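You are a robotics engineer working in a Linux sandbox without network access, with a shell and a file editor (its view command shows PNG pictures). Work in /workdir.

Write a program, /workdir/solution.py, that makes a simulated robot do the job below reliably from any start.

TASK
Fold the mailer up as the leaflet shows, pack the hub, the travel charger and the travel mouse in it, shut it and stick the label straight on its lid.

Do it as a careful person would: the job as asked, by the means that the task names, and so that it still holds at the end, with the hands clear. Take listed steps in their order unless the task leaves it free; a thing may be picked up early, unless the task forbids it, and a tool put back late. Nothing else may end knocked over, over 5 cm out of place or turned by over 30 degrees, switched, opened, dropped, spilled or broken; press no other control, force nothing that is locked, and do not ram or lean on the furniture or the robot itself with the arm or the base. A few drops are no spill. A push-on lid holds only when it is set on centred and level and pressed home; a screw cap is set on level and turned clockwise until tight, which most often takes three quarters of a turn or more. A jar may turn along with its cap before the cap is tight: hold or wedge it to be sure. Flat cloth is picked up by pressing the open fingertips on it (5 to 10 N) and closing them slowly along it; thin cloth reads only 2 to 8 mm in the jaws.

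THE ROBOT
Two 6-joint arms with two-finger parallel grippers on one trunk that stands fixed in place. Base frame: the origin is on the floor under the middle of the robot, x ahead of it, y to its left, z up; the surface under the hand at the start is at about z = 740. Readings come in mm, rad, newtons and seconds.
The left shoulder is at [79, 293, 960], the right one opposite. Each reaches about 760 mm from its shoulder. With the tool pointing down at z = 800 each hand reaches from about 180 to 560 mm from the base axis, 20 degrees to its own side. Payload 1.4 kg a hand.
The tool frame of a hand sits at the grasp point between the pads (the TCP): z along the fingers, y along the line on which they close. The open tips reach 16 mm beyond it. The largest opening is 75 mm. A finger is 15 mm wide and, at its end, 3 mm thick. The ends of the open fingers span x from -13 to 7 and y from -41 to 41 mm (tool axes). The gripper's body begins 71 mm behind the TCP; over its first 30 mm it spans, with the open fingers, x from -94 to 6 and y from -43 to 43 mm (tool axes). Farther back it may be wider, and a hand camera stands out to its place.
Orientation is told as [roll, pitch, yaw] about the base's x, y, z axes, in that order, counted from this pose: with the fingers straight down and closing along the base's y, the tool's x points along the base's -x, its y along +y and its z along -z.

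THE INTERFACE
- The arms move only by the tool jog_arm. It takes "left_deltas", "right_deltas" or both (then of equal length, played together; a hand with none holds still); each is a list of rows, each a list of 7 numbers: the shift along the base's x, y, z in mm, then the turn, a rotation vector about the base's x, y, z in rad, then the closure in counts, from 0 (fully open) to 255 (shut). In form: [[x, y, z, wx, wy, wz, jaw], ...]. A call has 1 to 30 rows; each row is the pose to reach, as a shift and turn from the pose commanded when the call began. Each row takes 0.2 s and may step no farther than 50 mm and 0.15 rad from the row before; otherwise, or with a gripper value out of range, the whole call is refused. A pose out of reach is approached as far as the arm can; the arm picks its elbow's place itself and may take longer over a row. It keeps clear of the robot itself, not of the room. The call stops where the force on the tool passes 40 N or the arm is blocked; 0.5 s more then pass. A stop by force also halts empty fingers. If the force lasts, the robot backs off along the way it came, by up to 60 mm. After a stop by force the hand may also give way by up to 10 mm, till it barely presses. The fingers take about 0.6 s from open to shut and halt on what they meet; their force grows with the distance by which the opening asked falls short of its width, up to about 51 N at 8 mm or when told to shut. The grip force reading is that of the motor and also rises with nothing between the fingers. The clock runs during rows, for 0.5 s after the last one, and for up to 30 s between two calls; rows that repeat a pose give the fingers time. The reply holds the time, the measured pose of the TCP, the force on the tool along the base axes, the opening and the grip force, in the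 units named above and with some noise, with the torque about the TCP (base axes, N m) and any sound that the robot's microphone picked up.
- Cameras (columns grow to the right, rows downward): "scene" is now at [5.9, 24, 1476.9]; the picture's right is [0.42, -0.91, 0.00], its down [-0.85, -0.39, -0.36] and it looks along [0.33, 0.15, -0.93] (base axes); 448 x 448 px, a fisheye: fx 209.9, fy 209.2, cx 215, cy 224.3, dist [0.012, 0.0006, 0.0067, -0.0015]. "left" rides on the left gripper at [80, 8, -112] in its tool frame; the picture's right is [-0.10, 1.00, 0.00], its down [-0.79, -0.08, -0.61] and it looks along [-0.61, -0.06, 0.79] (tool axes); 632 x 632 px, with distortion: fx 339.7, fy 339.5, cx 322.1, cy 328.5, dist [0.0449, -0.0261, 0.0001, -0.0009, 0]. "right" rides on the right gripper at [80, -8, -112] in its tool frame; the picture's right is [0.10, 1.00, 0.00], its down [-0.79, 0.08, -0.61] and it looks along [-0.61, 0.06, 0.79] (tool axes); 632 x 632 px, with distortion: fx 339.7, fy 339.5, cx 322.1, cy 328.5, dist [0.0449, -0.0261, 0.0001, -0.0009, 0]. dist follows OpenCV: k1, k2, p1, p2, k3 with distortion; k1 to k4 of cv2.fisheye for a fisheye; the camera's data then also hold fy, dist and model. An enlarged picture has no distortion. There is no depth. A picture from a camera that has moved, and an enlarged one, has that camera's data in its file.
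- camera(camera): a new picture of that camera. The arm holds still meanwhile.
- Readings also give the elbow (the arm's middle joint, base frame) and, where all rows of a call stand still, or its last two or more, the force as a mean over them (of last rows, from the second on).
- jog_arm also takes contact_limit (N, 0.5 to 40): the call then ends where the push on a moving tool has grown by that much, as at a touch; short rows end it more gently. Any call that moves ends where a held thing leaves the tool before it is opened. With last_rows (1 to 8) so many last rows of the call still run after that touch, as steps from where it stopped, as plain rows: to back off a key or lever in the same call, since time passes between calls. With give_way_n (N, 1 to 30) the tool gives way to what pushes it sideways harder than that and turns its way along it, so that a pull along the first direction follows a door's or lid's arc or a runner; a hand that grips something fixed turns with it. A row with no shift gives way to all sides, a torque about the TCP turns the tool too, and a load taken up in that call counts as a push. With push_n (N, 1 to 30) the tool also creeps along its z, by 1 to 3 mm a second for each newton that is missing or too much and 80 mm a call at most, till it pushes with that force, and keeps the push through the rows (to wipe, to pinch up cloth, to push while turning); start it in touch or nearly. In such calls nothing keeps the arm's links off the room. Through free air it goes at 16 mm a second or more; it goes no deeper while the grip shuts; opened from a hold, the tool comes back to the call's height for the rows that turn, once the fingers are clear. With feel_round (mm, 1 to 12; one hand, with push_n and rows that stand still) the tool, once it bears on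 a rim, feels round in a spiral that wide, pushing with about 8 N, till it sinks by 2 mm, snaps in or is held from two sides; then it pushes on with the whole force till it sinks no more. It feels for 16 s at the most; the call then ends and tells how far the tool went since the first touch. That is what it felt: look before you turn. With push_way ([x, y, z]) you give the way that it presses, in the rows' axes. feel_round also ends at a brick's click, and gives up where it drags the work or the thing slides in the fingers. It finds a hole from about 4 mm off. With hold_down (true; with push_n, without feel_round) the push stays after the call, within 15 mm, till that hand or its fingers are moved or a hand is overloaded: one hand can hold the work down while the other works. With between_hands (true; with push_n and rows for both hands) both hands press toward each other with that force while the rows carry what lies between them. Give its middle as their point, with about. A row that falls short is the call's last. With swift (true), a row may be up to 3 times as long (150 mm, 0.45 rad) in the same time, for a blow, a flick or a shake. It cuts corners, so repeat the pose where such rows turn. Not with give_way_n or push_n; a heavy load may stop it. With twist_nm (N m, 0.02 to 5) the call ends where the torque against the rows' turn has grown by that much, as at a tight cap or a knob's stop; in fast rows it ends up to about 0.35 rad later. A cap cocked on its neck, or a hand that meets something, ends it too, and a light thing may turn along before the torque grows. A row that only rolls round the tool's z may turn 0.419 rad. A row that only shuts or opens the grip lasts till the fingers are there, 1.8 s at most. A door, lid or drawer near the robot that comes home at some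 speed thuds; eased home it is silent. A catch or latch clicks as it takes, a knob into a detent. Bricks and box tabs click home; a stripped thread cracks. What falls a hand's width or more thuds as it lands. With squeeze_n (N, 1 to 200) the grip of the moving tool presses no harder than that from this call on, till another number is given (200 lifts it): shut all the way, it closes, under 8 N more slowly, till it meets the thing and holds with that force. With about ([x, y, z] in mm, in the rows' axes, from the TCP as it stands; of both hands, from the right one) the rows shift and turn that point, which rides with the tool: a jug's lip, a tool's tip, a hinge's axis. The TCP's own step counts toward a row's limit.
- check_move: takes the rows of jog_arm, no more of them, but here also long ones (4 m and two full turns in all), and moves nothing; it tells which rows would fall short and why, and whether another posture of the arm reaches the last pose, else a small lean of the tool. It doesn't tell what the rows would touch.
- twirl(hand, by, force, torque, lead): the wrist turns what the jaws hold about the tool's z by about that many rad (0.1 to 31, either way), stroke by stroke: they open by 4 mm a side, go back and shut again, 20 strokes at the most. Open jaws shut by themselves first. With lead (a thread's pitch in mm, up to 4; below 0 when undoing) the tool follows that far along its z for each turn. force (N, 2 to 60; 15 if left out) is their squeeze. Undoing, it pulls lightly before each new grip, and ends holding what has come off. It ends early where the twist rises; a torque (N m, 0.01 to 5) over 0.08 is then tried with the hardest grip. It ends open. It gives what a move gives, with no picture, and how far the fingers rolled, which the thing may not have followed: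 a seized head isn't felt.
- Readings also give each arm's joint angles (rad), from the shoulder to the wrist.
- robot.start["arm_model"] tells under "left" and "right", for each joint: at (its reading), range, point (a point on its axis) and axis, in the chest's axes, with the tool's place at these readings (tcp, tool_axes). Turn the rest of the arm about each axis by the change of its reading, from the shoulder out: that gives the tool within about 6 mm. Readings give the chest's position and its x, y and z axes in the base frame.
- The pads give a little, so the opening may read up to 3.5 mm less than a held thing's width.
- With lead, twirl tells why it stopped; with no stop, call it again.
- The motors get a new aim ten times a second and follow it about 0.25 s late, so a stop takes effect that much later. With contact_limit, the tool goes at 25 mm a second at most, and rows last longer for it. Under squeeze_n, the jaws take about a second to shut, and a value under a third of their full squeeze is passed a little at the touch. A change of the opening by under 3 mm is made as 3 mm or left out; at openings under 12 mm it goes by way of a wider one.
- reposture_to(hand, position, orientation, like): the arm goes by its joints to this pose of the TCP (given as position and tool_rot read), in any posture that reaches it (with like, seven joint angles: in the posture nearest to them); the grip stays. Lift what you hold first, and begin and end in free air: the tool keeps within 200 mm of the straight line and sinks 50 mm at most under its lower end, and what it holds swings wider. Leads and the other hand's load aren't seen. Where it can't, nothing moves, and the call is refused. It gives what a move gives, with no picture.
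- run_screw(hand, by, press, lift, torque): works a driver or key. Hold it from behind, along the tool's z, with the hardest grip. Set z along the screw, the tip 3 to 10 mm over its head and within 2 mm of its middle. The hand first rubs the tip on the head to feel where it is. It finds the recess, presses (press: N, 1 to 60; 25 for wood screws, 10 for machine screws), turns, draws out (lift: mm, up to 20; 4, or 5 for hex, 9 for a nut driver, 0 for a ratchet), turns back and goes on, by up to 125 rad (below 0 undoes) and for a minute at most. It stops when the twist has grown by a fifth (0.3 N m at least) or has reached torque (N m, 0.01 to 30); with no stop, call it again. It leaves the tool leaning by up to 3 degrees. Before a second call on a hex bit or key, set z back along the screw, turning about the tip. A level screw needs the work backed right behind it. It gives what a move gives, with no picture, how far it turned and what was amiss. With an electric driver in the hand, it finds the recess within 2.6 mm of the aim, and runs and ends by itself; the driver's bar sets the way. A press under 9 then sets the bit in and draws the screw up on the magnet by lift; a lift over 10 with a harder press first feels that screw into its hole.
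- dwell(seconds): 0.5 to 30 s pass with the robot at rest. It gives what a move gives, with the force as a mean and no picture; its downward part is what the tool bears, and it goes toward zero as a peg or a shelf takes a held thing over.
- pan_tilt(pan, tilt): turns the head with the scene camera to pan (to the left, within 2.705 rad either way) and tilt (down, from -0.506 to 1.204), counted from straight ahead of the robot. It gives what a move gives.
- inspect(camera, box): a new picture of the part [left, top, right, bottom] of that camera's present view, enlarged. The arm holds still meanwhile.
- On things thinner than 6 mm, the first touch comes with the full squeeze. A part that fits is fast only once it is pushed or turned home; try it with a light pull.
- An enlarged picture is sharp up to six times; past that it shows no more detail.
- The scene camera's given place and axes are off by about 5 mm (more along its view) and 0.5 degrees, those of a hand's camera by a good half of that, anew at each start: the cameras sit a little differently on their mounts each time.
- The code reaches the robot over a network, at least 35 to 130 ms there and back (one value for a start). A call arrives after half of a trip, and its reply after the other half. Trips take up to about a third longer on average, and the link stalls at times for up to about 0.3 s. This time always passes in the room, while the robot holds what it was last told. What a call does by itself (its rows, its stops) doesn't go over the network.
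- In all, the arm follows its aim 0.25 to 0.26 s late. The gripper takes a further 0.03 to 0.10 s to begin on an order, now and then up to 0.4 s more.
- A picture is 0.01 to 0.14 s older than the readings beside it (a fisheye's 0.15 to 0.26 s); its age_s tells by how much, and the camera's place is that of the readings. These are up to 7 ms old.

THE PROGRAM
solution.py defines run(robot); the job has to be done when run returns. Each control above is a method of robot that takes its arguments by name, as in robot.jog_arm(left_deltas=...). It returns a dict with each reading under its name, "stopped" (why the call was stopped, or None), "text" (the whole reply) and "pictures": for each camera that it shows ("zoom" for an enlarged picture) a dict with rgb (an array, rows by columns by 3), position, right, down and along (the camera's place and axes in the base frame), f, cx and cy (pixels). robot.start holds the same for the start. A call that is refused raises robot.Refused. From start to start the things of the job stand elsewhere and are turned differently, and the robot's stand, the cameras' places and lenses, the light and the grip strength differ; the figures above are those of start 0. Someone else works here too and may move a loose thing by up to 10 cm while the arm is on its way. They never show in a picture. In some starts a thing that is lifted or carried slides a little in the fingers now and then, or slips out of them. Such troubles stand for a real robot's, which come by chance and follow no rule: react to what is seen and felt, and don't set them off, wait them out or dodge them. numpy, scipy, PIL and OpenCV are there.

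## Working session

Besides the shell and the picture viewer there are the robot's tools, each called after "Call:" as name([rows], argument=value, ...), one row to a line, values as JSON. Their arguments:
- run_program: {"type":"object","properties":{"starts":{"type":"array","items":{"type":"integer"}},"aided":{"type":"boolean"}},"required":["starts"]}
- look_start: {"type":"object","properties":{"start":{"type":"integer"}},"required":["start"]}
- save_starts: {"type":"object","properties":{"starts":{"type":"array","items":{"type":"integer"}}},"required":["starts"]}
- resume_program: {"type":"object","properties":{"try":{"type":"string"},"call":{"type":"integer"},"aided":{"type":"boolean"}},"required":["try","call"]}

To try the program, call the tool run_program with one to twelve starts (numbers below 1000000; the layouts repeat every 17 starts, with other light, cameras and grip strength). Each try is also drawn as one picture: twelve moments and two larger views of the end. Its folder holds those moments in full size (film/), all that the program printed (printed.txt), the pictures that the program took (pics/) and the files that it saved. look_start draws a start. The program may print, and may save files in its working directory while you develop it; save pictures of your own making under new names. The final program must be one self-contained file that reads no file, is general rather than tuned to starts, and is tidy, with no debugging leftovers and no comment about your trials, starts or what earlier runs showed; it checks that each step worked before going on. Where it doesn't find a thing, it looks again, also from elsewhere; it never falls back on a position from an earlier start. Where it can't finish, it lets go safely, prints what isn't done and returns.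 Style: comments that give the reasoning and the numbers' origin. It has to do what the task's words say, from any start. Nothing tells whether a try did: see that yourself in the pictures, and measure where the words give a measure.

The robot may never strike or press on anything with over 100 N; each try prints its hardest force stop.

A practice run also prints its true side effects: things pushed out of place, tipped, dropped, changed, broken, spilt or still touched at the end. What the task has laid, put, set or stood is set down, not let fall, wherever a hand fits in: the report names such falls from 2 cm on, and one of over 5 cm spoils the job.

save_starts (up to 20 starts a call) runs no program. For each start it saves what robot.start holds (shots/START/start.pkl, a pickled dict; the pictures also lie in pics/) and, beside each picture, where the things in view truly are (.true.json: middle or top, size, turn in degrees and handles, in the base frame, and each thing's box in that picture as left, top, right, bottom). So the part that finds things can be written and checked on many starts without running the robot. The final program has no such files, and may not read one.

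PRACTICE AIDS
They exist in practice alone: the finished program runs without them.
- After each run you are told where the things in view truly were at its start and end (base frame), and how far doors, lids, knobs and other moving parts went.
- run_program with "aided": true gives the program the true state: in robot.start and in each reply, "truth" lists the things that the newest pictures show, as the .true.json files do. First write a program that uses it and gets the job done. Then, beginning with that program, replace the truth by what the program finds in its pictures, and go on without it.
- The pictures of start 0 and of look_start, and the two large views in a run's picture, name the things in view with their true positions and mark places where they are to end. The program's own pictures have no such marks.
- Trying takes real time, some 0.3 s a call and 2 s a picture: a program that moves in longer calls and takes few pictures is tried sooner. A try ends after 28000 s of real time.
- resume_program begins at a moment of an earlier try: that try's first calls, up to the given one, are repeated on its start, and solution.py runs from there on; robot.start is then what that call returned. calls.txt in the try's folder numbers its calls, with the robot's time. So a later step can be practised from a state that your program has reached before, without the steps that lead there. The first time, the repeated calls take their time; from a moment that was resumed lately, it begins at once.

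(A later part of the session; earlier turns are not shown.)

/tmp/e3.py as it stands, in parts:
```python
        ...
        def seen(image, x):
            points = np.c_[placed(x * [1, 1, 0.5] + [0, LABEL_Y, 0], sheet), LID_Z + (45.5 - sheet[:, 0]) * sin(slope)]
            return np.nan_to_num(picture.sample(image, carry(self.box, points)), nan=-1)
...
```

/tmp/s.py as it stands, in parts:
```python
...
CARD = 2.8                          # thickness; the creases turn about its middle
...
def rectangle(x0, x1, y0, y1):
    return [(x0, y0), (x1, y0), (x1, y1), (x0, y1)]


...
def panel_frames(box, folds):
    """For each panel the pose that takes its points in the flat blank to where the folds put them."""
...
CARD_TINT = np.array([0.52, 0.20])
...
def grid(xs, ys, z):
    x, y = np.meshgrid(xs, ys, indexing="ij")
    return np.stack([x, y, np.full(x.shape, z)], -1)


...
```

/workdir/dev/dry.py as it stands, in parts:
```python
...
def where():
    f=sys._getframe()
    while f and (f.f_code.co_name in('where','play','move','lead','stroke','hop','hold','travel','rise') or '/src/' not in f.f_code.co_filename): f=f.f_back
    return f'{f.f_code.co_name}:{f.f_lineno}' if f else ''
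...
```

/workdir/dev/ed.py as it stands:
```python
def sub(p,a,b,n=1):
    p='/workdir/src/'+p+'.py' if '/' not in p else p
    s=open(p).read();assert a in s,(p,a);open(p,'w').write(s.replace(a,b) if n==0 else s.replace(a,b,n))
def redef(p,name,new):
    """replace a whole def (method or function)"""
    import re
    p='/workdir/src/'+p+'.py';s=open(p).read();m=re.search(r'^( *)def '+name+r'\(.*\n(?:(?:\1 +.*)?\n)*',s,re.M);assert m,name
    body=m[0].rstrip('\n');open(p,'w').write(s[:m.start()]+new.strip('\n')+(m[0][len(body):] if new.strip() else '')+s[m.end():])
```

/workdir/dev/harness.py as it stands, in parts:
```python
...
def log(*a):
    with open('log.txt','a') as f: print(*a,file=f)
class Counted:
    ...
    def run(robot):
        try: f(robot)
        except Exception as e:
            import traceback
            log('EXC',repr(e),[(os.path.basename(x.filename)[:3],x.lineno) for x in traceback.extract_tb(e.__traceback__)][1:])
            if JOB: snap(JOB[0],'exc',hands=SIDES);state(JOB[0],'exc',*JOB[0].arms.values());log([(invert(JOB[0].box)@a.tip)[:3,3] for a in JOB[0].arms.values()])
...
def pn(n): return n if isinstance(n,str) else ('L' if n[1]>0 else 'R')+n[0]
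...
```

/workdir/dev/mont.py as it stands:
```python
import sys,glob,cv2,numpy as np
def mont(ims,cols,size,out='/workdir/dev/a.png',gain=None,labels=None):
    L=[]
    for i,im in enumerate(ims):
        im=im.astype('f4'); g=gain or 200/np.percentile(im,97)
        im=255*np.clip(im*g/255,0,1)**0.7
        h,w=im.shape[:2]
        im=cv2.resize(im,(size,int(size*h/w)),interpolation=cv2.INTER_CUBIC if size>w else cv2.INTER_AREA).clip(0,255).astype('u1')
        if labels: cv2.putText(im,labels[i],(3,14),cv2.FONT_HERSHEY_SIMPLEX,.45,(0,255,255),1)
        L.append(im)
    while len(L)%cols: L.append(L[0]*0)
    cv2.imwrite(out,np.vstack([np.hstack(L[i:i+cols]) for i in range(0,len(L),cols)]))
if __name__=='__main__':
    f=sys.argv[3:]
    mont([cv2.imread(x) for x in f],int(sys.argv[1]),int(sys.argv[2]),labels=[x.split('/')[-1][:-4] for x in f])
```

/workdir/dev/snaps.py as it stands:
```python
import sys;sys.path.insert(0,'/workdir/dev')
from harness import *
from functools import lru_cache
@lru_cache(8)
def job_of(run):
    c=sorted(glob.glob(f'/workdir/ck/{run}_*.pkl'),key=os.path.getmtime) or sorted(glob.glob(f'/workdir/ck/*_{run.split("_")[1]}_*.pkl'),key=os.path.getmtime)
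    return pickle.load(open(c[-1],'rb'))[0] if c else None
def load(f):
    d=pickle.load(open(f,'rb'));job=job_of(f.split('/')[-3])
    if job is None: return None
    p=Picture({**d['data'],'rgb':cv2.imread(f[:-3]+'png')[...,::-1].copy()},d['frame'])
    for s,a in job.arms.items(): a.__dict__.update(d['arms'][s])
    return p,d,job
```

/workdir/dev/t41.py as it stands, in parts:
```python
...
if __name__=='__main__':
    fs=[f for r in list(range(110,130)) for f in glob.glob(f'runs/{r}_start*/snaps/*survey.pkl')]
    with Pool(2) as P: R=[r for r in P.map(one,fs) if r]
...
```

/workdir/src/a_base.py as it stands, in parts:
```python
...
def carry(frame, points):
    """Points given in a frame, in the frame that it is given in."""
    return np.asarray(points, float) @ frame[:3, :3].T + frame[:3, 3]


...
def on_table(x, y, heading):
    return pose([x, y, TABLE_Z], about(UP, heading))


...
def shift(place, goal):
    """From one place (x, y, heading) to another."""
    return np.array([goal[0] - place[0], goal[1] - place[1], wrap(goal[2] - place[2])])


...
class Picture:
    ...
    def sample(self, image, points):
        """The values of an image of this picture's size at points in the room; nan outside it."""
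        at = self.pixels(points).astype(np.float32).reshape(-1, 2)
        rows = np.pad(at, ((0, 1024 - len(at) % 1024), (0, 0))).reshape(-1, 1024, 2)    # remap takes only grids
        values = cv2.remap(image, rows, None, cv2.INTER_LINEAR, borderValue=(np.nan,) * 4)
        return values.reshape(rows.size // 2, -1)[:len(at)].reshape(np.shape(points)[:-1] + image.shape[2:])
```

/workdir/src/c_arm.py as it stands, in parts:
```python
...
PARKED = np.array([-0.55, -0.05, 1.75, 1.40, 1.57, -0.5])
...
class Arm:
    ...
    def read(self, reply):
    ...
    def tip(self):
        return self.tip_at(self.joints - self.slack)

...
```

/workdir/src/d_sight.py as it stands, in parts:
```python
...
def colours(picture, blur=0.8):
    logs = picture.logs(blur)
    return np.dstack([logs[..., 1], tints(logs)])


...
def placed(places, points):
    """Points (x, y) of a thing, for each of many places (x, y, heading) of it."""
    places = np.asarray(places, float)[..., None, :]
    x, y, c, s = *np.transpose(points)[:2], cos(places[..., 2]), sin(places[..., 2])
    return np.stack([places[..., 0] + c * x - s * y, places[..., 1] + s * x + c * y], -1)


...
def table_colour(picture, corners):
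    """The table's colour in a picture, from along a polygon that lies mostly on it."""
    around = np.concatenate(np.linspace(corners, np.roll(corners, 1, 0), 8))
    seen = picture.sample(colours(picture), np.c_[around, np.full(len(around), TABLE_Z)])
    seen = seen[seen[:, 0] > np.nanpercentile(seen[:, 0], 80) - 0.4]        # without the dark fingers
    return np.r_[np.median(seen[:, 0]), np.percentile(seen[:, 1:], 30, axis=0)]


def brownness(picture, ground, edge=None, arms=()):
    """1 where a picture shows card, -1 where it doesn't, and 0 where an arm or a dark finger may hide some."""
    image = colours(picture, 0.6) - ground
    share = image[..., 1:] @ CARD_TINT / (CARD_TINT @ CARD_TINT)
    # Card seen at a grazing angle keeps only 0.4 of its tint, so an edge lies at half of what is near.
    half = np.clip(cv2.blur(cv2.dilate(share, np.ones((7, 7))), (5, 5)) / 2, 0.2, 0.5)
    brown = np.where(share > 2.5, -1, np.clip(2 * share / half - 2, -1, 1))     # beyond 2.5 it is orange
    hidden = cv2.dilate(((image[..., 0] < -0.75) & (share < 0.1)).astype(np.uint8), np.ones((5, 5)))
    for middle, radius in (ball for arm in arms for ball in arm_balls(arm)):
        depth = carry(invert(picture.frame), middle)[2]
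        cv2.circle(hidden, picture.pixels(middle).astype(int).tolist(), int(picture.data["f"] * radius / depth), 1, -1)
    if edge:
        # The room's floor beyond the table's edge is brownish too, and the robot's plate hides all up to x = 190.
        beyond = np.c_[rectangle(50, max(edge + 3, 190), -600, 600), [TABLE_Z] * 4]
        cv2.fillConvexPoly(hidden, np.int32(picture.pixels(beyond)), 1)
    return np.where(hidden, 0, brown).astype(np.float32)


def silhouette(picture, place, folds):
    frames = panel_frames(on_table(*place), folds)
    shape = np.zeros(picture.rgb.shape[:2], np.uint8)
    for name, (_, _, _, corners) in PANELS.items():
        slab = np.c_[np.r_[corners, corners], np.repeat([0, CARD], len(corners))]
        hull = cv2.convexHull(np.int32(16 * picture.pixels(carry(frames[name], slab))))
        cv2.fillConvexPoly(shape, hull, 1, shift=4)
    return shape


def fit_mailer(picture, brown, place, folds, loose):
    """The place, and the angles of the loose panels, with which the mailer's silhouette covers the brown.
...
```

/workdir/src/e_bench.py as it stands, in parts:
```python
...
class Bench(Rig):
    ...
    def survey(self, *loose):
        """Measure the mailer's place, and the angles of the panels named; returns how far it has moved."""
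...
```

View /workdir/dev/a.png

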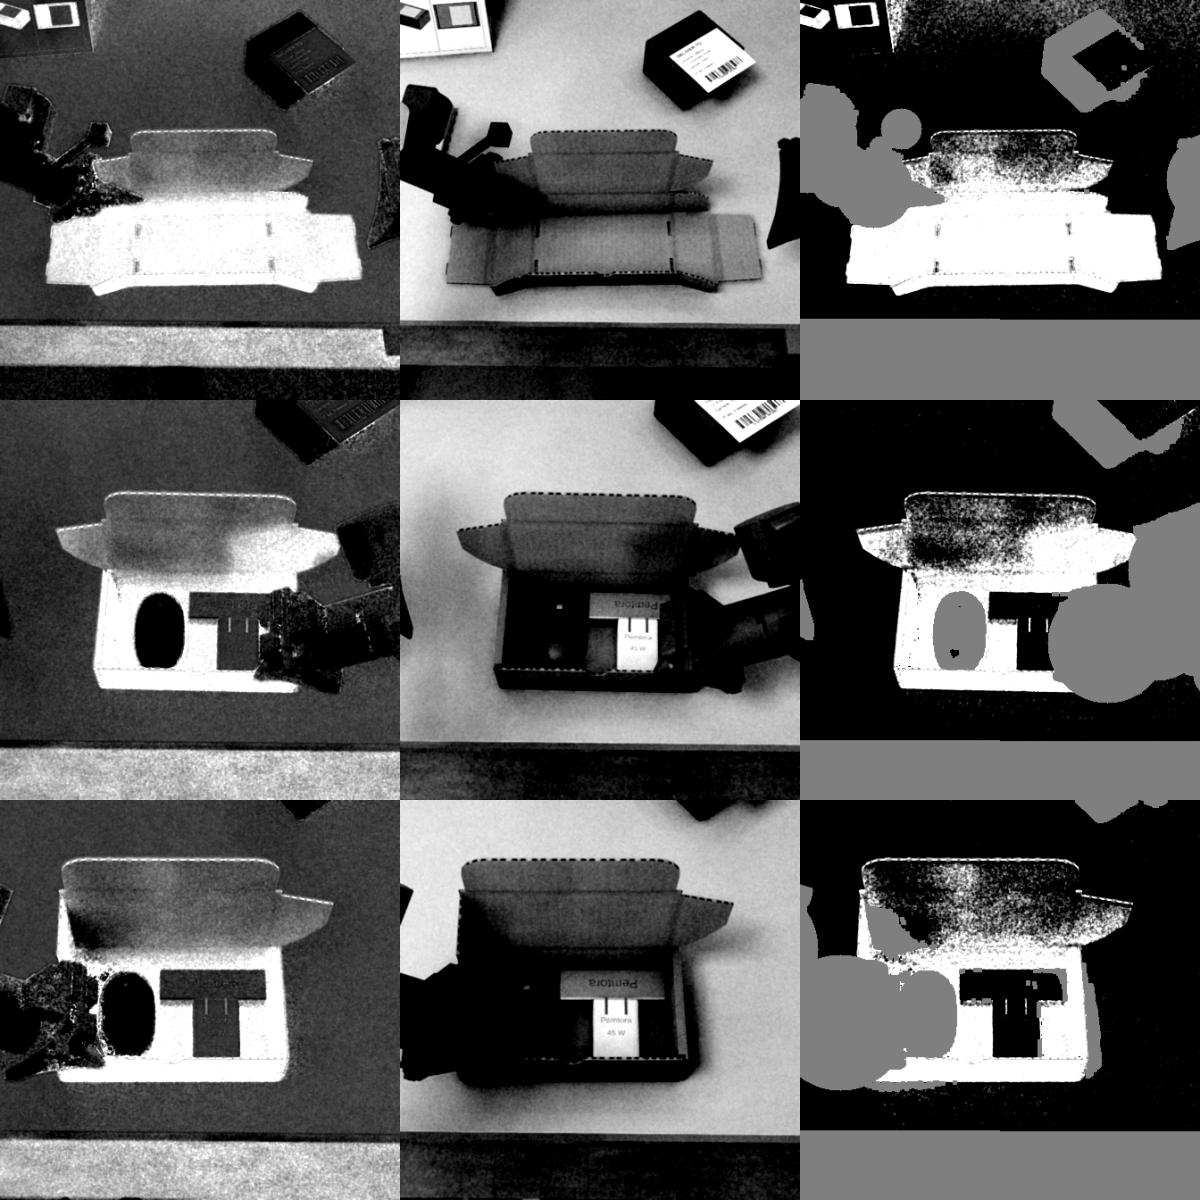

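```bash
cd /workdir && cat > dev/t91.py <<'EOF'
from snaps import *
from multiprocessing import Pool
def one(run):
    out=[]
    for f in sorted(glob.glob(run+'/snaps/*_survey.pkl')):
        d=pickle.load(open(f,'rb'));F=d.get('folds',{})
        if not(F.get('back',0)>80 and -3<F.get('lid',99)<30 and F.get('tuck',0)<15): continue
        try: p,d,j=load(f)
        except Exception as e: continue
        im=colours(p,.6)-j.ground;share=im[...,1:]@CARD_TINT/(CARD_TINT@CARD_TINT)
        fr=panel_frames(on_table(*d['place']),{**F,'lid':6,'tuck':0});I=np.dstack([im,share]).astype('f4')
        out.append(np.r_[np.nanmedian(p.sample(I,carry(fr['tuck'],grid(range(235,265,3),range(-60,60,5),CARD))),(0,1)),np.nanmedian(p.sample(I,carry(fr['tuck'],grid(range(290,308,3),range(-60,60,5),CARD))),(0,1))])
    if out: out=np.array(out);return run[5:],out[out[:,3].argmin()],out[:,7].max()
if __name__=='__main__':
    with Pool(2) as P: R=[r for r in P.map(one,[r for r in glob.glob('runs/*_start*') if int(r[5:].split('_')[0])>=90]) if r]
    R.sort(key=lambda r:r[1][3]);seen=set()
    for r in R:
        s=r[0].split('_')[1]
        if s not in seen:
            seen.add(s)
            if len(seen)<14: print(r[0],np.round(r[1],2).tolist(),round(float(r[2]),2))
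    print(len(seen),np.round(np.percentile([r[1][3] for r in R],[10,50,90]),2).tolist(),np.round(np.nanpercentile([r[2] for r in R],[10,50,90,100]),2).tolist())
EOF
python dev/t91.py 2>/dev/null; grep -n "brownness\|\.survey(" src/*.py | cut -c1-170
```

```text
140_start205 [-0.5400000214576721, 0.019999999552965164, 0.05000000074505806, 0.07000000029802322, 0.029999999329447746, 0.019999999552965164, 0.009999999776482582, 0.029999999329447746] 0.03
127_start165 [-0.05000000074505806, 0.03999999910593033, 0.019999999552965164, 0.07000000029802322, -0.05000000074505806, 0.009999999776482582, 0.009999999776482582, 0.019999999552965164] 0.02
107_start126 [-0.0, 0.07000000029802322, 0.029999999329447746, 0.12999999523162842, 0.029999999329447746, 0.0, 0.0, 0.0] 0.01
098_start74 [-0.4000000059604645, 0.07000000029802322, 0.07999999821186066, 0.18000000715255737, 0.0, 0.009999999776482582, 0.009999999776482582, 0.019999999552965164] 0.03
090_start64 [-0.05000000074505806, 0.12999999523162842, 0.05999999865889549, 0.25, -0.0, 0.009999999776482582, 0.009999999776482582, 0.019999999552965164] 0.03
102_start116 [-0.05999999865889549, 0.12999999523162842, 0.05999999865889549, 0.25999999046325684, -0.019999999552965164, 0.019999999552965164, 0.0, 0.029999999329447746] 0.04
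107_start131 [-0.10999999940395355, 0.15000000596046448, 0.07000000029802322, 0.30000001192092896, -0.029999999329447746, 0.009999999776482582, 0.0, 0.019999999552965164] 0.03
105_start114 [-0.11999999731779099, 0.1599999964237213, 0.07000000029802322, 0.3199999928474426, -0.09000000357627869, 0.019999999552965164, 0.009999999776482582, 0.05000000074505806] 0.06
117_start146 [-0.07000000029802322, 0.1599999964237213, 0.07000000029802322, 0.3199999928474426, -0.009999999776482582, -0.0, 0.0, -0.0] 0.01
110_start148 [-0.25, 0.17000000178813934, 0.09000000357627869, 0.3400000035762787, -0.07000000029802322, 0.019999999552965164, 0.009999999776482582, 0.029999999329447746] 0.03
127_start164 [-0.25, 0.17000000178813934, 0.07999999821186066, 0.3400000035762787, -0.03999999910593033, 0.009999999776482582, 0.0, 0.019999999552965164] 0.02
090_start65 [-0.30000001192092896, 0.17000000178813934, 0.10000000149011612, 0.3499999940395355, 0.029999999329447746, 0.009999999776482582, 0.0, 0.019999999552965164] 0.03
127_start182 [-0.11999999731779099, 0.1899999976158142, 0.09000000357627869, 0.3700000047683716, -0.029999999329447746, 0.009999999776482582, 0.0, 0.019999999552965164] 0.03
74 [0.34, 0.5, 0.69] [0.01, 0.02, 0.04, 0.25]
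src/d_sight.py:154:def brownness(picture, ground, edge=None, arms=()):
src/e_bench.py:218:            self.survey("floor", "back")
src/e_bench.py:221:            return self.survey(*(name for name in ("floor", "back") if name in self.folds))
src/e_bench.py:223:        return self.survey("lid", *((name, side) for side in unlatched for name in ("outer", "rim")))
src/e_bench.py:232:            brown = brownness(picture, self.ground, self.edge, self.arms.values())
src/e_pack.py:200:        self.survey("lid")
src/e_pack.py:203:        return 4 * np.sum(picture.sample(brownness(picture, self.ground), points) <= 0)
src/e_pack.py:215:        self.survey("lid")
src/f_fold.py:113:        self.survey("back")
src/f_fold.py:213:        self.survey("lid")
src/f_fold.py:222:            self.survey("lid")
src/f_fold.py:386:        self.survey("lid")
src/f_fold.py:400:        self.survey("lid")
src/g_shut.py:82:                self.survey("lid", "tuck", ("wing", side))
src/g_shut.py:104:            self.survey("lid")
src/g_shut.py:168:        self.survey()
src/g_shut.py:182:        return picture, brownness(picture, table_colour(picture, placed(self.place, rectangle(-90, 90, -200, 150))))
src/h_label.py:108:        brown, lid = brownness(picture, self.ground), self.box @ pose(LID_Z * UP)
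src/h_label.py:156:            self.survey()
src/h_label.py:162:        self.survey()
src/h_label.py:174:        self.survey()
```

```bash
cd /workdir && for r in 127_start165 107_start126 098_start74; do grep "survey" runs/$r/log.txt | grep "lid:" | sed 's/survey.*\] //; s/ |.*//' | tr '\n' ';'; echo; done; cat > dev/t90.py <<'EOF'
from snaps import *
L=[]
for run in sys.argv[1:]:
    best=(9,)
    for f in sorted(glob.glob(f'runs/{run}/snaps/*_survey.pkl')):
        p,d,j=load(f);F=d['folds']
        if not(F.get('back',0)>80 and -3<F.get('lid',99)<30 and F.get('tuck',0)<15): continue
        im=colours(p,.6)-j.ground;share=im[...,1:]@CARD_TINT/(CARD_TINT@CARD_TINT)
        fr=panel_frames(on_table(*d['place']),{**d['folds'],'lid':6,'tuck':0})
        v=np.nanmedian(p.sample(share.astype('f4'),carry(fr['tuck'],grid(range(235,268,3),range(-60,60,5),CARD))))
        if v<best[0]: best=(v,f,im,share,brownness(p,j.ground,j.edge,j.arms.values()),p)
    v,f,im,share,br,p=best;print(f,v)
    g=lambda x:np.dstack([np.uint8(np.clip(x,0,1)*255)]*3)
    L.append(np.hstack([cv2.resize(x,(330,330),interpolation=cv2.INTER_AREA) for x in (np.uint8(np.clip(p.rgb[...,::-1]*1.4,0,255)),g(share+.2),g(br/2+.5))]))
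cv2.imwrite('dev/a.png',np.vstack(L))
EOF
python dev/t90.py 127_start165 107_start126 098_start74
```

```text
[383] 0.98 lid:7;[388] 0.99 lid:16;[391] 0.99 lid:15;[423] 0.99 lid:8;[428] 0.99 lid:8;[431] 0.99 lid:8;[460] 0.99 lid:8;[464] 0.99 lid:7;[477] 0.99 lid:7;[487] 0.93 lid:7;[491] 0.93 lid:7;[504] 0.93 lid:7;[515] 0.88 lid:8;[519] 0.88 lid:8;[531] 0.88 lid:8;[543] 0.87 lid:7;[551] 0.89 lid:7;[554] 0.88 lid:7;[557] 0.87 lid:7;[570] 0.87 lid:7 tuck:-9 Lwing:95;[576] 0.86 lid:7;[594] 0.86 lid:-8 tuck:64 Rwing:94;
[242] 0.98 lid:7;[248] 0.98 lid:14;[251] 0.98 lid:15;[283] 0.98 lid:7;[290] 0.97 lid:7;[293] 0.98 lid:8;[321] 0.99 lid:7;[328] 0.99 lid:7;[332] 0.98 lid:8;[337] 0.98 lid:8;[350] 0.98 lid:8;[362] 0.91 lid:7;[366] 0.91 lid:7;[378] 0.91 lid:7;[390] 0.87 lid:8;[394] 0.87 lid:8;[407] 0.87 lid:8;[419] 0.85 lid:7;[427] 0.87 lid:7;[430] 0.87 lid:9;[443] 0.85 lid:9 tuck:-8 Lwing:95;[449] 0.84 lid:9;[467] 0.84 lid:-7 tuck:88 Rwing:94;
[262] 0.97 lid:7;[269] 0.95 lid:15;[272] 0.98 lid:12;[303] 0.98 lid:8;[310] 0.98 lid:8;[313] 0.89 lid:10;[316] 0.89 lid:11;[343] 0.88 lid:12;[347] 0.91 lid:10;[359] 0.89 lid:14;[370] 0.87 lid:8;[374] 0.87 lid:8;[386] 0.87 lid:8;[398] 0.82 lid:10;[402] 0.82 lid:10;[414] 0.77 lid:11;[425] 0.81 lid:8;[433] 0.83 lid:9;[436] 0.78 lid:9;[450] 0.73 lid:10 tuck:-6 Lwing:94;[455] 0.66 lid:12;[473] 0.76 lid:-8 tuck:64 Rwing:90;
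runs/127_start165/snaps/0388_survey.pkl 0.034382917
runs/107_start126/snaps/0251_survey.pkl 0.046884187
runs/098_start74/snaps/0359_survey.pkl 0.1733109
```

View /workdir/dev/a.png

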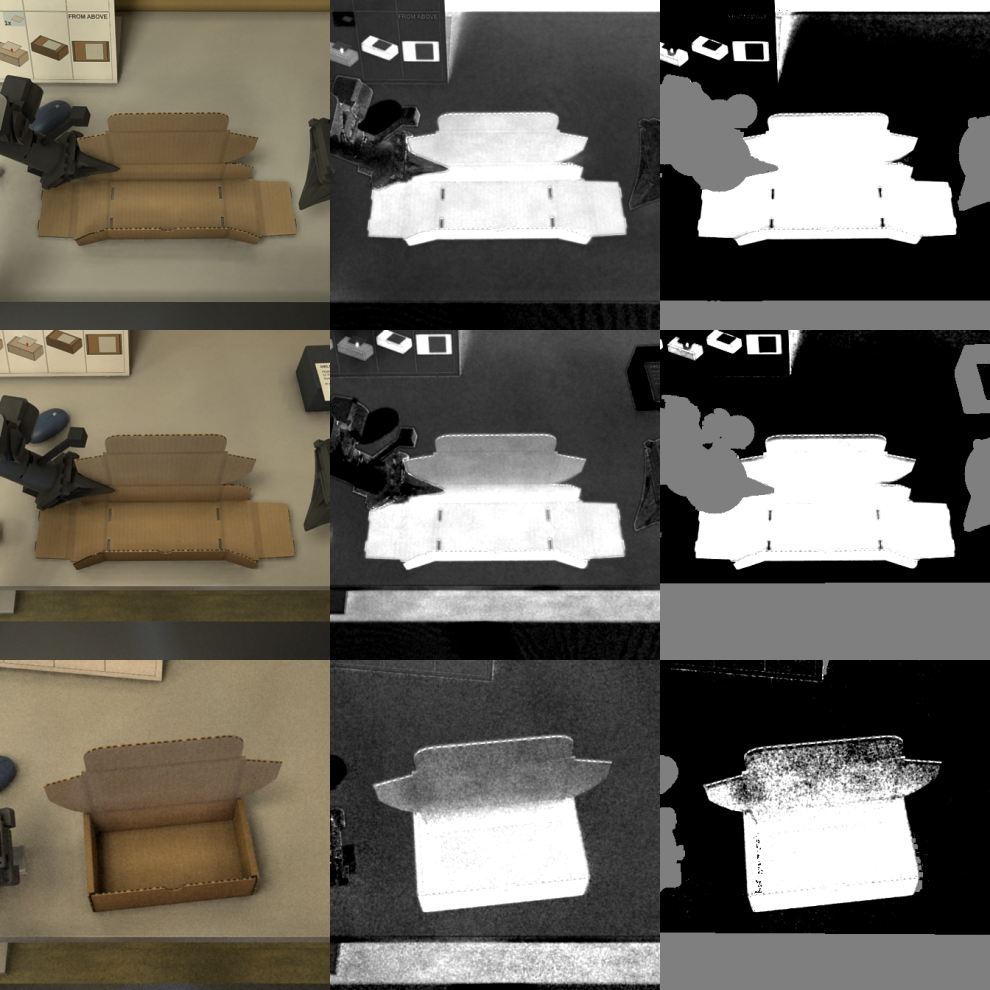

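```bash
cd /workdir && sed -n 192,246p src/e_pack.py && cat > dev/t92.py <<'EOF'
from snaps import *
import harness,inspect
from multiprocessing import Pool
src=open('/workdir/old/src_ctx21a/d_sight.py').read()
src=src[src.index('def brownness'):src.index('def silhouette')]
exec(src.replace('def brownness','def old_b'),harness.__dict__)
exec(src.replace('def brownness','def new_b').replace('''    # Card seen at''','''    light, _, red = cv2.split(cv2.GaussianBlur(image, (0, 0), 1.0))
    share = np.where((light < -0.2) & (share < 0.4), np.maximum(share, np.minimum(red / CARD_TINT[1], 0.4)), share)
    # Card seen at'''),harness.__dict__)
def one(run):
    out=[]
    if not os.path.exists(run+'/log.txt'): return out
    for l in open(run+'/log.txt'):
        m=re.match(r'\[(\d+)\] survey \[.*?\] err\[(.*?)\] ([\d.]+) (.*?)\|(.*)',l)
        if not m: continue
        f=f'{run}/snaps/{int(m[1]):04d}_survey.pkl'
        if not os.path.exists(f): continue
        r=load(f)
        if r is None: continue
        p,d,j=r
        loose=[w.split(':')[0] for w in m[4].split()];loose=[(w[1:],1 if w[0]=='L' else -1) if w[0] in 'LR' else w for w in loose]
        true=d['place']-np.array(m[2].split(),float);F=dict(d['folds'])
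        if 'lid' in loose and F['lid']>0 and F['lid']<32: F['lid']=6
        if 'tuck' in loose and F['tuck']<18: F['tuck']=0
        if 'tuck' not in loose and F.get('tuck',99)<18: F['tuck']=0
        row=[]
        for b in (harness.old_b,harness.new_b):
            pl,fo,cov=fit_mailer(p,b(p,j.ground,j.edge,j.arms.values()),d['place']+[3,-3,1],F,loose)
            row.append((shift(true,pl),{pn(k):fo[k] for k in loose},cov))
        out.append((run[5:],int(m[1]),*row,m[5]))
    return out
if __name__=='__main__':
    runs={}
    for r in sorted(glob.glob('runs/*_start*')):
        if int(r[5:].split('_')[0])>=90 and len(glob.glob(r+'/snaps/*survey.pkl'))>15: runs[r.split('_')[1]]=r
    with Pool(2) as P: R=sum(P.map(one,list(runs.values()),1),[])
    pickle.dump(R,open('dev/t92.pkl','wb'))
    for k in (2,3):
        E=np.array([r[k][0] for r in R]);print(len(R),np.median(E,0),np.percentile(abs(E-np.median(E,0)),[50,95,99],axis=0).round(2).tolist(),np.percentile([r[k][2] for r in R],[0,1,5]).round(2).tolist())
    n=0
    for r in R:
        o,w=r[2],r[3]
        if abs((o[0]-w[0])*[1,1,2]).max()>2.6 or max([abs(o[1][k]-w[1][k]) for k in o[1]],default=0)>4:
            n+=1
            if n<45: print(r[0],r[1],o[0],w[0],{k:(round(o[1][k]),round(w[1][k])) for k in o[1]},round(o[2],2),round(w[2],2))
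    print(n)
EOF
timeout 570 python dev/t92.py 2>&1 | cut -c1-170
```

```text
            if all(self.choose_grasp(name, place + off, True)[0] == 0 for off in LANDING_ERRORS) and not any(
                    hindrance(arm, at, FULL_OPENING, heights) for at in (target, pose(45 * UP) @ target)):
                return place
        raise Stuck(f"there is no room to put the {name} aside")

    def filled(self):
        """The area of what isn't card in the box, as far as the head sees over the front wall."""
        self.park(*self.arms.values())
        self.survey("lid")
        points = carry(self.box, grid(np.arange(-34, 51, 2), np.arange(-88, 89, 2), 19))
        picture = self.look(points)
        return 4 * np.sum(picture.sample(brownness(picture, self.ground), points) <= 0)

    def stow(self, name):
        """Bring a thing in over the side wall and set it on the tray's floor."""
        berth = BERTHS[name]

        def at(x, y, z):
            tilted = pose([x, y, CARD + z + LOOKS[name][1] / 2 * sin(berth.roll)],
                          about(UP, berth.heading) @ about([1, 0, 0], berth.roll))
            return self.box @ tilted @ invert(on_table(0, 0, 0)) @ grasp(name, (0, 0, 0), berth.lean)
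        arm, _ = self.pick(name, True)
        self.bring(arm, at(0, arm.side * 230, -CARD))
        self.survey("lid")
        over, entry, home = at(-20, berth.entry[1], 70), at(*berth.entry, 62), at(*berth.place, 0)
        self.move(arm, [at(0, arm.side * 200, 70), at(-20, arm.side * 150, 70), over, entry], 120)
        self.settle(arm)
        trace(self, "over", arm)
        if not self.holds(arm, name):
            raise Lost(arm.tip[:3, 3])
        self.move(arm, [at(*berth.entry, 40), at(*berth.landing, 26), at(*berth.landing, 14)], 40)
        self.lower(arm, blend(at(*berth.landing, 0), home, 0.5))
        self.move(arm, [pose((arm.aim - home)[:3, 3] * UP) @ home], 30)
        trace(self, "down", arm)
        self.release(arm, arm.gap + 9, at(*berth.place, 26), entry, pose(20 * UP) @ over)
        self.stand_by(arm)

    def pack(self, name):
        """Get a thing into the tray; if it is lost on the way, find it again."""
        near = None
        for _ in range(6):
            # The least that shows of a thing is the charger's 2000 square mm.
            if (area := self.filled()) > self.filled_without.setdefault(name, area) + 900:
                del self.things[name]
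                return
            if near is not None:
                self.regain(name, near)
            self.set_aside(name, patch(placed(self.place, rectangle(-110, 110, -170, 170))))
            try:
                self.stow(name)
                near = self.place[:2]
            except Lost as lost:
                self.withdraw()
                near = lost.place
        raise Stuck(f"the {name} doesn't get into the box")
2198 [ 1.4 -0.2 -0.1] [[0.7, 0.5, 0.3], [4.2, 1.6, 0.8], [70.9, 54.58, 14.39]] [0.0, 0.65, 0.76]
2198 [ 1.2 -0.2 -0.1] [[0.7, 0.5, 0.3], [4.0, 1.6, 0.8], [70.41, 54.64, 14.39]] [0.0, 0.65, 0.83]
090_start67 207 [ 0.7 -1.6  0.3] [-2.3 -0.6  0.5] {'lid': (8, 6)} 0.98 0.99
090_start67 283 [-2.2 -0.6  0.3] [ 1.3 -0.6  0.5] {'lid': (6, 8)} 0.98 0.99
098_start70 247 [-0.8  0.5 -0.2] [-0.3  0.5 -0.2] {'floor': (9, 5), 'back': (24, 20)} 0.99 0.99
098_start73 247 [-1.3  1.2 -0.5] [6.7 0.2 2.3] {'back': (38, 16)} 0.99 0.98
098_start74 343 [ 2.   0.6 -1. ] [ 1.5  0.6 -0.8] {'lid': (12, 7)} 0.88 0.98
098_start74 359 [ 2.   0.6 -1.2] [ 1.5  0.6 -0.6] {'lid': (14, 7)} 0.89 0.98
098_start74 450 [ 1.9  0.1 -0.2] [ 1.9  0.1 -0.4] {'lid': (6, 6), 'tuck': (6, 1), 'Lwing': (94, 93)} 0.73 0.84
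098_start74 455 [1.4 0.1 0.2] [0.9 0.1 0. ] {'lid': (17, 6)} 0.69 0.82
102_start104 537 [2.2 0.9 0.1] [2.2 0.9 0.3] {'lid': (4, 6), 'tuck': (2, -5), 'Lwing': (94, 94)} 0.87 0.87
110_start114 282 [-2.6 -0.5 -1.1] [-2.6  0.  -1.1] {'back': (23, 28)} 0.99 0.98
105_start115 574 [ 1.   0.7 -0.1] [ 0.   0.2 -0.1] {'lid': (6, 2), 'tuck': (0, 11), 'Lwing': (94, 92)} 0.86 0.85
105_start112 197 [-1.8 -1.7  0.1] [ 0.7 -0.7 -0.3] {'back': (40, 46)} 0.99 0.98
105_start118 368 [ 1.2 -1.1  0.3] [-2.3 -1.1  0.1] {'lid': (8, 6)} 0.88 0.86
107_start120 269 [ 4.2 -0.2  1. ] [ 0.7  0.8 -0.2] {'back': (22, 28)} 0.99 0.99
107_start120 510 [2.5 0.  0.1] [ 2.5  0.  -0.1] {'lid': (6, 2), 'tuck': (-6, 6), 'Lwing': (94, 92)} 0.86 0.86
107_start126 443 [ 1.2 -1.   0.6] [ 0.7 -1.   0.8] {'lid': (6, 6), 'tuck': (6, 0), 'Lwing': (94, 95)} 0.86 0.85
107_start129 281 [-3.8  0.6  0.2] [-7.3 -0.4  1.4] {'lid': (12, 10)} 0.97 0.97
107_start131 643 [ 2.4  0.5 -0.2] [2.9 0.5 0. ] {'lid': (4, 6), 'tuck': (2, -4), 'Lwing': (94, 94)} 0.86 0.86
110_start123 181 [-1.1  0.9  0.2] [2.4 0.4 1.2] {'back': (32, 25)} 0.99 0.99
110_start123 282 [-1.7  0.1 -0.6] [2.3 0.6 0.4] {'lid': (7, 8)} 0.98 0.99
110_start135 161 [-1.5 -0.5 -0.1] [-1.5 -0.5  0.1] {'back': (34, 41)} 0.99 0.99
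110_start135 227 [-4.2  0.4  0.8] [0.3 0.9 0. ] {'lid': (12, 14)} 0.98 0.98
110_start135 260 [-4.2 -0.5 -0.6] [-1.2 -0.5  0.2] {'lid': (7, 8)} 0.97 0.97
126_start143 531 [ 1.6 -1.2  0.4] [ 0.6 -1.2  0.2] {'lid': (6, 2), 'tuck': (-8, 4), 'Lwing': (96, 95)} 0.89 0.88
127_start164 203 [-3.7 -0.1 -0.6] [-1.7 -0.6 -0.4] {'floor': (9, 4), 'back': (24, 18)} 0.98 0.99
127_start165 570 [1.1 0.1 0.2] [ 1.1  0.1 -0.2] {'lid': (6, 2), 'tuck': (-7, 6), 'Lwing': (96, 94)} 0.86 0.86
140_start205 324 [1.8 0.7 0.2] [ 1.3 -0.3  0. ] {'lid': (27, 14)} 0.94 0.97
140_start205 327 [ 1.3  0.2 -0.6] [ 0.8 -0.3 -0.8] {'lid': (26, 14)} 0.94 0.97
140_start205 359 [ 2.8 -0.3  0. ] [ 3.3 -0.3 -0.4] {'lid': (20, 8)} 0.91 0.97
140_start205 364 [ 2.8 -1.8  0.8] [ 1.8 -1.3  0. ] {'lid': (19, 8)} 0.92 0.97
140_start205 391 [ 1.9 -0.2  0.8] [ 1.4 -0.2  0.6] {'lid': (17, 9)} 0.87 0.98
140_start205 406 [ 1.4 -0.7  0.6] [ 1.4 -0.2  0.4] {'lid': (18, 8)} 0.88 0.97
140_start205 462 [ 1.9 -0.6  0.2] [ 1.9 -0.6 -0.6] {'lid': (25, 8)} 0.77 0.87
140_start205 485 [ 2.3 -0.7  0.2] [ 1.8 -0.2  0. ] {'lid': (17, 7)} 0.69 0.86
140_start205 488 [ 2.8 -0.3  0.6] [ 2.8 -0.3  0.2] {'lid': (18, 8)} 0.71 0.87
140_start205 501 [ 2.8 -0.3  0.6] [ 1.8 -0.3  0.2] {'lid': (20, 6), 'tuck': (13, 1), 'Lwing': (90, 90)} 0.75 0.84
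140_start205 507 [ 1.8 -0.8  0.8] [ 1.8 -0.8 -0.2] {'lid': (28, 6)} 0.71 0.8
140_start205 570 [ 1.8 -0.7 -0.2] [ 1.3 -0.7 -0.2] {'lid': (44, 8)} 0.77 0.83
140_start205 575 [ 2.3 -0.2  0.2] [ 0.8 -1.7  1.8] {'lid': (44, 9)} 0.73 0.79
140_start205 578 [2.3 0.3 0.2] [ 1.8 -0.2  0.2] {'lid': (40, 8)} 0.74 0.8
40
```

```bash
cd /workdir && sed -n 100,176p src/h_label.py && cat > dev/t93.py <<'EOF'
from t92 import *
def one(run):
    A=[];S=[]
    for f in sorted(glob.glob(run+'/snaps/*_survey.pkl')):
        r=load(f)
        if r is None: return None
        p,d,j=r;F=d['folds']
        if F.get(('inner',1),0)>60 and F.get(('inner',-1),0)>60 and F.get(('wing',1),0)<10 and all(abs(a.joints-PARKED).max()<.7 and a.tip[2,3]>930 for a in j.arms.values()):
            pts=carry(on_table(*d['place']),grid(np.arange(-34,51,2),np.arange(-88,89,2),19))
            A.append([4*int(np.sum(p.sample(b(p,j.ground),pts)<=0)) for b in (harness.old_b,harness.new_b)])
    for f in sorted(glob.glob(run+'/snaps/*_shut.pkl')):
        p,d,j=load(f);g=table_colour(p,placed(d['place'],rectangle(-90,90,-200,150)))
        S.append([fit_mailer(p,b(p,g),d['place'],{**d['folds'],'lid':90},['lid'])[1]['lid'] for b in (harness.old_b,harness.new_b)])
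    return run[5:],A,S
if __name__=='__main__':
    runs={}
    for r in sorted(glob.glob('runs/*_start*')):
        if int(r[5:].split('_')[0])>=90 and len(glob.glob(r+'/snaps/*survey.pkl'))>15: runs[r.split('_')[1]]=r
    with Pool(2) as P: R=[r for r in P.map(one,list(runs.values()),1) if r]
    D=np.vstack([np.diff(r[1],axis=0) for r in R if len(r[1])>1]);big=D[:,0]>900
    print('steps',big.sum(),np.percentile(D[big],[0,5,50],axis=0).tolist(),'others',abs(D[~big]).max(0))
    S=np.vstack([r[2] for r in R if r[2]]);print('shut',len(S),np.percentile(S,[0,5,50,100],axis=0).tolist(),S[abs(S[:,0]-S[:,1])>1].tolist())
EOF
timeout 570 python dev/t93.py 2>&1 | cut -c1-400
```

```text
        # On an arc round the far edge's place each corner comes down at that place, however much it sags.
        self.move(arm, [self.over_lid(grip, slope + 20, 15)], 60)
        self.move(arm, [self.over_lid(grip, lower) for lower in np.linspace(slope + 20, 7, 7)], 30)
        trace(self, "laid", arm)

    def label_on_lid(self):
        """The label's place in the mailer's frame, or None if it isn't seen on the lid."""
        picture = self.look(carry(self.box, grid([-90, 90], [-130, 130], LID_Z)))
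        brown, lid = brownness(picture, self.ground), self.box @ pose(LID_Z * UP)
        out = np.repeat([(1, 0), (-1, 0), (0, 1), (0, -1)], 9, 0)
        rim = (out + out[:, ::-1] * np.tile(np.linspace(-0.8, 0.8, 9), 4)[:, None]) * np.divide(LOOKS["label"][:2], 2)
        place, around = np.array([0, LABEL_Y, 0]), np.mgrid[-10:11, -10:11, -10:11].reshape(3, -1).T
        for step in (2.5, 0.3):
            place, score = outline_in(picture, brown, lid, place + step * around, rim, out)
        trace(self, "label", picture, place, score)
        return place if score > 0.45 else None

    def pin(self):
        """Hold the label down with the other hand while the fingers are drawn out from under its corner."""
        arm, pinner = self.arms[RIGHT], self.arms[LEFT]
        self.stroke(pinner, [((25, LABEL_Y, LID_Z + above), PRESSING) for above in (32, 10)], 150)
        self.settle(pinner)
        self.stroke(pinner, [((25, LABEL_Y, LID_Z), PRESSING)], 30, -3 * UP)
        self.move(arm, [arm.aim] * 3 + [arm.aim @ pose([0, 0, -30])], 40, opening=9, squeeze_n=200)
        trace(self, "out", arm, pinner)
        self.move(arm, [pose(self.in_room([25, -140, 20])) @ arm.aim, self.beside(arm)], 150)
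        self.unhold(pinner)

    def press_on(self):
        """Dab the label on all over, from its middle out; a wiping finger would drag it."""
        for x, ys in ((0, (0, -20, -41, 20, 41)), (30, range(41, -42, -20)), (-28, range(-41, 42, 20))):
            for y in ys:
                # The lip is still bent up from the jaws, so the finger comes down on it from higher.
                self.dab((x, LABEL_Y + y, LID_Z), 6, 22 if x < 0 else 10)
        self.let_go(self.arms[LEFT], 0, (0, 50, 30))
        trace(self, "stuck")

    def label_grip(self):
        """The plainest grip in which the label can be peeled and laid, and where the box has to stand for it."""
        for grip in LABEL_GRIPS:
            with suppress(Stuck):
                if self.rehearse(lambda job: job.peel(grip), self.place)[0] < 60:
                    cost, place, _ = self.station(lambda job: (job.lay(grip), job.pin(), job.press_on()), BOX_SHAPE,
                                                  self.place, np.r_[[self.place], LABEL_STATIONS])
                    if cost < 300:
                        return grip, place
        raise Stuck("the label is out of reach")

    def turn_box(self):
        """Drag the shut box by its lid till the label can be laid on it. Returns the grip for that."""
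        for _ in range(5):
            grip, place = self.label_grip()
            trace(self, "note", grip, place)
            if np.all(abs(shift(self.place, place)) < [10, 12, 4]):
                return grip
            self.drag(place, SHUT_BOX)
            self.survey()
        raise Stuck("the box doesn't slide to where the label can be laid on it")

    def stick_label(self):
        """Fetch the label, unless it is on the lid already, and press it on."""
        self.park(*self.arms.values())
        self.survey()
        grip = None
        if self.label_on_lid() is None:
            self.seek("label")
            grip = self.turn_box()
        self.stand_by(self.arms[LEFT])
        if grip:
            self.peel(grip)
            self.lay(grip)
            self.pin()
        self.press_on()
        self.park(*self.arms.values())
        self.survey()
        place = self.label_on_lid()
        self.expect(place is not None and abs(place[2]) < 5, "the label isn't straight on the lid")
steps 213 [[1588.0, 1716.0], [1830.4, 1920.0], [3880.0, 3620.0]] others [188 208]
shut 72 [[82.5, 83.0], [87.075, 87.075], [90.0, 90.0], [90.0, 90.0]] []
```

```bash
cd /workdir && python - <<'EOF'
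import sys;sys.path.insert(0,'dev')
from ed import *
sub('d_sight','''    # Card seen at a grazing''','''    # A bluish sheen can turn the upright lid grey, but leaves it darker than the table, and more red than green.
    light, _, red = cv2.split(cv2.GaussianBlur(image, (0, 0), 1.0))
    share = np.where(light < -0.2, np.maximum(share, np.minimum(red / CARD_TINT[1], 0.4)), share)
    # Card seen at a grazing''')
EOF
sed -n 1,135p src/e_bench.py; ls runs/139_start231/pics | grep png | head -100 | tr '\n' ' '
```

```text
# ---------------------------------------------------------------- looking round

# (yaw, lean, toward) of the right hand for its pictures of the blank; the left one mirrors them.
# They span the postures in which the hands then work.
GAUGE_VIEWS = [(20, 10, 40), (-45, 20, 40), (-20, 35, 90), (45, 40, 80), (95, 30, 100), (135, 15, 60),
               (80, 30, 10), (10, 35, 0)]


def mirrored(side, yaw, lean=0.0, toward=0.0):
    """Axes given for the right hand, for the hand of either side."""
    return hand(-side * yaw, lean, -side * toward)


class Bench(Rig):
    """Gauging the arms, and keeping track of what lies where."""

    def __init__(self, robot):
        super().__init__(robot)
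        self.place = None               # x, y and heading of the mailer
        self.folds = {}                 # the angle of each of its panels
        self.things = {}                # x, y and heading of the goods and of the label
        self.ground = None              # the table's colour to the head camera
        self.edge = None                # x of its front edge
        self.spots = None               # the places on it where goods can lie, and where the label can
        self.heights = None             # map of what stands on it and has to stay

    @property
    def box(self):
        return on_table(*self.place)

    def park(self, *arms):
        self.rise(*arms)
        self.play({arm: arm.swing(PARKED, FULL_OPENING) for arm in arms})

    def rise(self, *arms, height=100.0):
        """Lift hands over the things on the table; those that are far out come nearer as they rise."""
        plans = {}
        for arm in arms:
            lack, way = TABLE_Z + height - arm.aim[2, 3], (arm.points[0] - arm.aim[:3, 3]) * [1, 1, 0]
            for nearer in (0, 0.4, 1) if lack > 5 else ():
                target = pose(lack * (UP + nearer * unit(way))) @ arm.aim
                if arm.solve(target, arm.goal)[1] < 1:
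                    plans[arm] = arm.along([target], 180)
                    break
        if plans:
            self.play(plans)

    def overview(self):
        return self.look(grid(MAP_X[[15, -1]], MAP_Y[[15, -5]], TABLE_Z))

    def look_at_blank(self):
        return self.look(carry(self.box, np.c_[OUTLINE * 1.1, np.zeros(len(OUTLINE))]))

    def gauge_head(self):
        """Find the blank, and correct the head camera's height and tilt so that it lies flat on the table."""
        self.place, seen = spot_blank(self.overview())
        if seen < 0.6:
            return False
        picture = self.look_at_blank()

        def head(x):
            return pose(picture.told[:3, 3] + x[3] * UP, turn([x[4], x[5], 0]) @ picture.told[:3, :3])
        fit = fit_outline(picture, lambda x: invert(on_table(*(self.place + x[:3]))) @ head(x),
                          [20, 20, 5, 8, 0.01, 0.01], (14, 8, 4, 3, 3))
        if fit is not None:
            self.place, self.head.frame = self.place + fit[0][:3], head(fit[0])
        return fit is not None

    def find_blank(self):
        """Measure where the flat blank lies now, and return how far that is from where it was."""
        before = self.place
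        for anew in (False, True, True):
            if anew:
                self.park(*self.arms.values())
                place, seen = spot_blank(self.overview())
                self.place = place if seen > 0.4 else before
            picture = self.look_at_blank()
            fit = fit_outline(picture, lambda x: invert(on_table(*(self.place + x))) @ picture.frame,
                              [30, 30, 10], (20, 12, 6, 3, 3))
            if fit is not None:
                self.place = self.place + fit[0]
                return np.linalg.norm(shift(before, self.place) * [1, 1, 3])
        raise Stuck("the blank can't be found")

    def show_blank(self, arm):
        """Show the blank to a hand's camera from several sides."""
        middle = carry(self.box, [50, 0, 0])
        for view in GAUGE_VIEWS:
            axes = mirrored(arm.side, *view)
            # The fingers leave the picture free around 20 degrees off the tool's axis.
            sight = axes @ [-sin(20), 0, cos(20)]
            place = middle - 320 * sight - axes @ arm.camera_seat()[:3, 3]
            place = np.clip(place, [230, -300, TABLE_Z + 130], [520, 300, TABLE_Z + 220])
            home = np.r_[arm.points[0, :2] + [250, -arm.side * 150], place[2]]
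            for share in (0, 0.25, 0.5, 0.75):
                joints = arm.posture(pose(place + share * (home - place), axes))
                if joints is not None and arm.leeway(joints) > 0.01:
                    plan = arm.swing(joints, FULL_OPENING)
                    self.play({arm: plan + plan[-1:] * 3})
                    sight_blank(arm, self.look_from(arm), self.box)
                    break

    def gauge(self):
        """Find the blank, and with it the errors of the head camera and of both arms."""
        for arm in self.arms.values():
            self.anchor(arm)
        self.park(*self.arms.values())
        for tilt in (1.1, 1.0, 1.2):
            self.aim_head(tilt=tilt)
            if self.gauge_head():
                break
        else:
            raise Stuck("the blank can't be found")
        for arm in self.arms.values():
            for _ in range(3):
                arm.sightings, arm.errors = [], USUAL.copy()
                self.show_blank(arm)
                self.park(arm)
                # If the blank was moved meanwhile, the pictures don't belong together.
                if self.find_blank() < 2 and len(arm.sightings) >= 6:
                    break
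            else:
                raise Stuck(f"the {arm.name} arm can't be gauged")

    def measure_edge(self):
        """The robot's own plate hides a near edge from the head, so the hand that will work there looks."""
        arm = self.arms[RIGHT]
        for y in (-150, -250, -50):
            self.edge = find_edge(self.look_down(arm, [330, y, 130], 80))
            if self.edge is not None:
                return self.park(arm)
        raise Stuck("the table's edge can't be found")

    def tiles(self):
000_left.png 000_right.png 000_scene.png 007_scene.png 008_zoom.png 009_zoom.png 012_left.png 014_left.png 017_left.png 019_left.png 022_left.png 024_left.png 027_left.png 029_left.png 032_zoom.png 034_right.png 037_right.png 039_right.png 042_right.png 044_right.png 047_right.png 049_right.png 052_right.png 054_zoom.png 057_right.png 059_right.png 061_right.png 074_scene.png 075_zoom.png 076_zoom.png 079_left.png 081_left.png 084_left.png 086_left.png 089_left.png 091_left.png 094_left.png 096_left.png 099_zoom.png 101_right.png 104_right.png 106_right.png 108_right.png 111_right.png 113_right.png 115_right.png 118_right.png 120_zoom.png 122_right.png 125_right.png 127_right.png 139_scene.png 140_zoom.png 141_zoom.png 143_left.png 145_left.png 148_left.png 150_left.png 152_left.png 155_left.png 157_left.png 159_left.png 162_zoom.png 164_right.png 166_right.png 168_right.png 171_right.png 173_right.png 175_right.png 177_right.png 180_right.png 182_zoom.png 184_right.png 186_right.png 189_zoom.png 190_zoom.png 191_zoom.png 192_zoom.png 193_zoom.png 194_zoom.png 195_zoom.png 196_zoom.png 242_left.png 258_zoom.png 259_zoom.png 260_zoom.png 261_zoom.png 262_zoom.png 263_zoom.png 264_zoom.png 265_zoom.png 270_left.png 285_zoom.png 291_left.png 306_zoom.png 307_zoom.png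 308_zoom.png 309_zoom.png 310_zoom.png 311_zoom.png 
```

```bash
cd /workdir && cat dev/edge.py | head -20; grep -n "def look_down" -A12 src/e_bench.py; cd runs/139_start231/pics && python /workdir/dev/mont.py 3 330 057_right.png 059_right.png 061_right.png 127_right.png 184_right.png 186_right.png; cat 057_right.json | head -c 500
```

```text
import sys;sys.path.insert(0,'/workdir/dev')
from harness import *
import json
f=sorted(glob.glob('runs/008_start1/pics/*scene.png'))
print(f[:5],len(f))
d=json.load(open(f[1][:-4]+'.json'));print(d)
d['rgb']=cv2.imread(f[1])[...,::-1]
p=Picture(d)
out=[]
for z in (740,890):
    g=grid(np.arange(800,-100,-2.),np.arange(600,-600,-2.),z)
    im=np.nan_to_num(p.sample(p.rgb.astype(np.float32),g)).astype(np.uint8)[...,::-1].copy()
    for x in range(0,800,100): cv2.putText(im,str(x),(2,(800-x)//2+4),0,.4,(0,255,255));cv2.line(im,(30,(800-x)//2),(600,(800-x)//2),(0,255,255),1) if x<400 else 0
    out.append(im)
cv2.imwrite('dev/a.png',np.hstack(out))
157:    def look_down(self, arm, place, yaw=0.0):
158-        """A picture from a hand that stands still at a place over the table."""
159-        plan = arm.swing(arm.posture(pose(TABLE_Z * UP + place, hand(yaw, 10))), FULL_OPENING)
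160-        self.play({arm: plan + plan[-1:] * 3})
161-        return self.look_from(arm)
162-
163-    def seek(self, name, tiles=None):
164-        """Find a thing anywhere on the table but where the others lie."""
165-        best, spots = (0.0, None), self.spots[name == "label"]
166-        for other, place in self.things.items():
167-            if other != name:
168-                spots = spots[np.linalg.norm(spots - place[:2], axis=1) > (70 if other == "label" else 30)]
169-        for views, enough in self.views(tiles):
{"position": [312.2, -223.8, 995.7], "right": [-0.9876, 0.022, -0.1552], "down": [-0.081, 0.7753, 0.6264], "along": [0.1341, 0.6312, -0.7639], "f": 339.7, "cx": 322.1, "cy": 328.5, "fy": 339.5, "dist": [0.0449, -0.0261, 0.0001, -0.0009, 0], "model": "radial", "age_s": 0.021}
```

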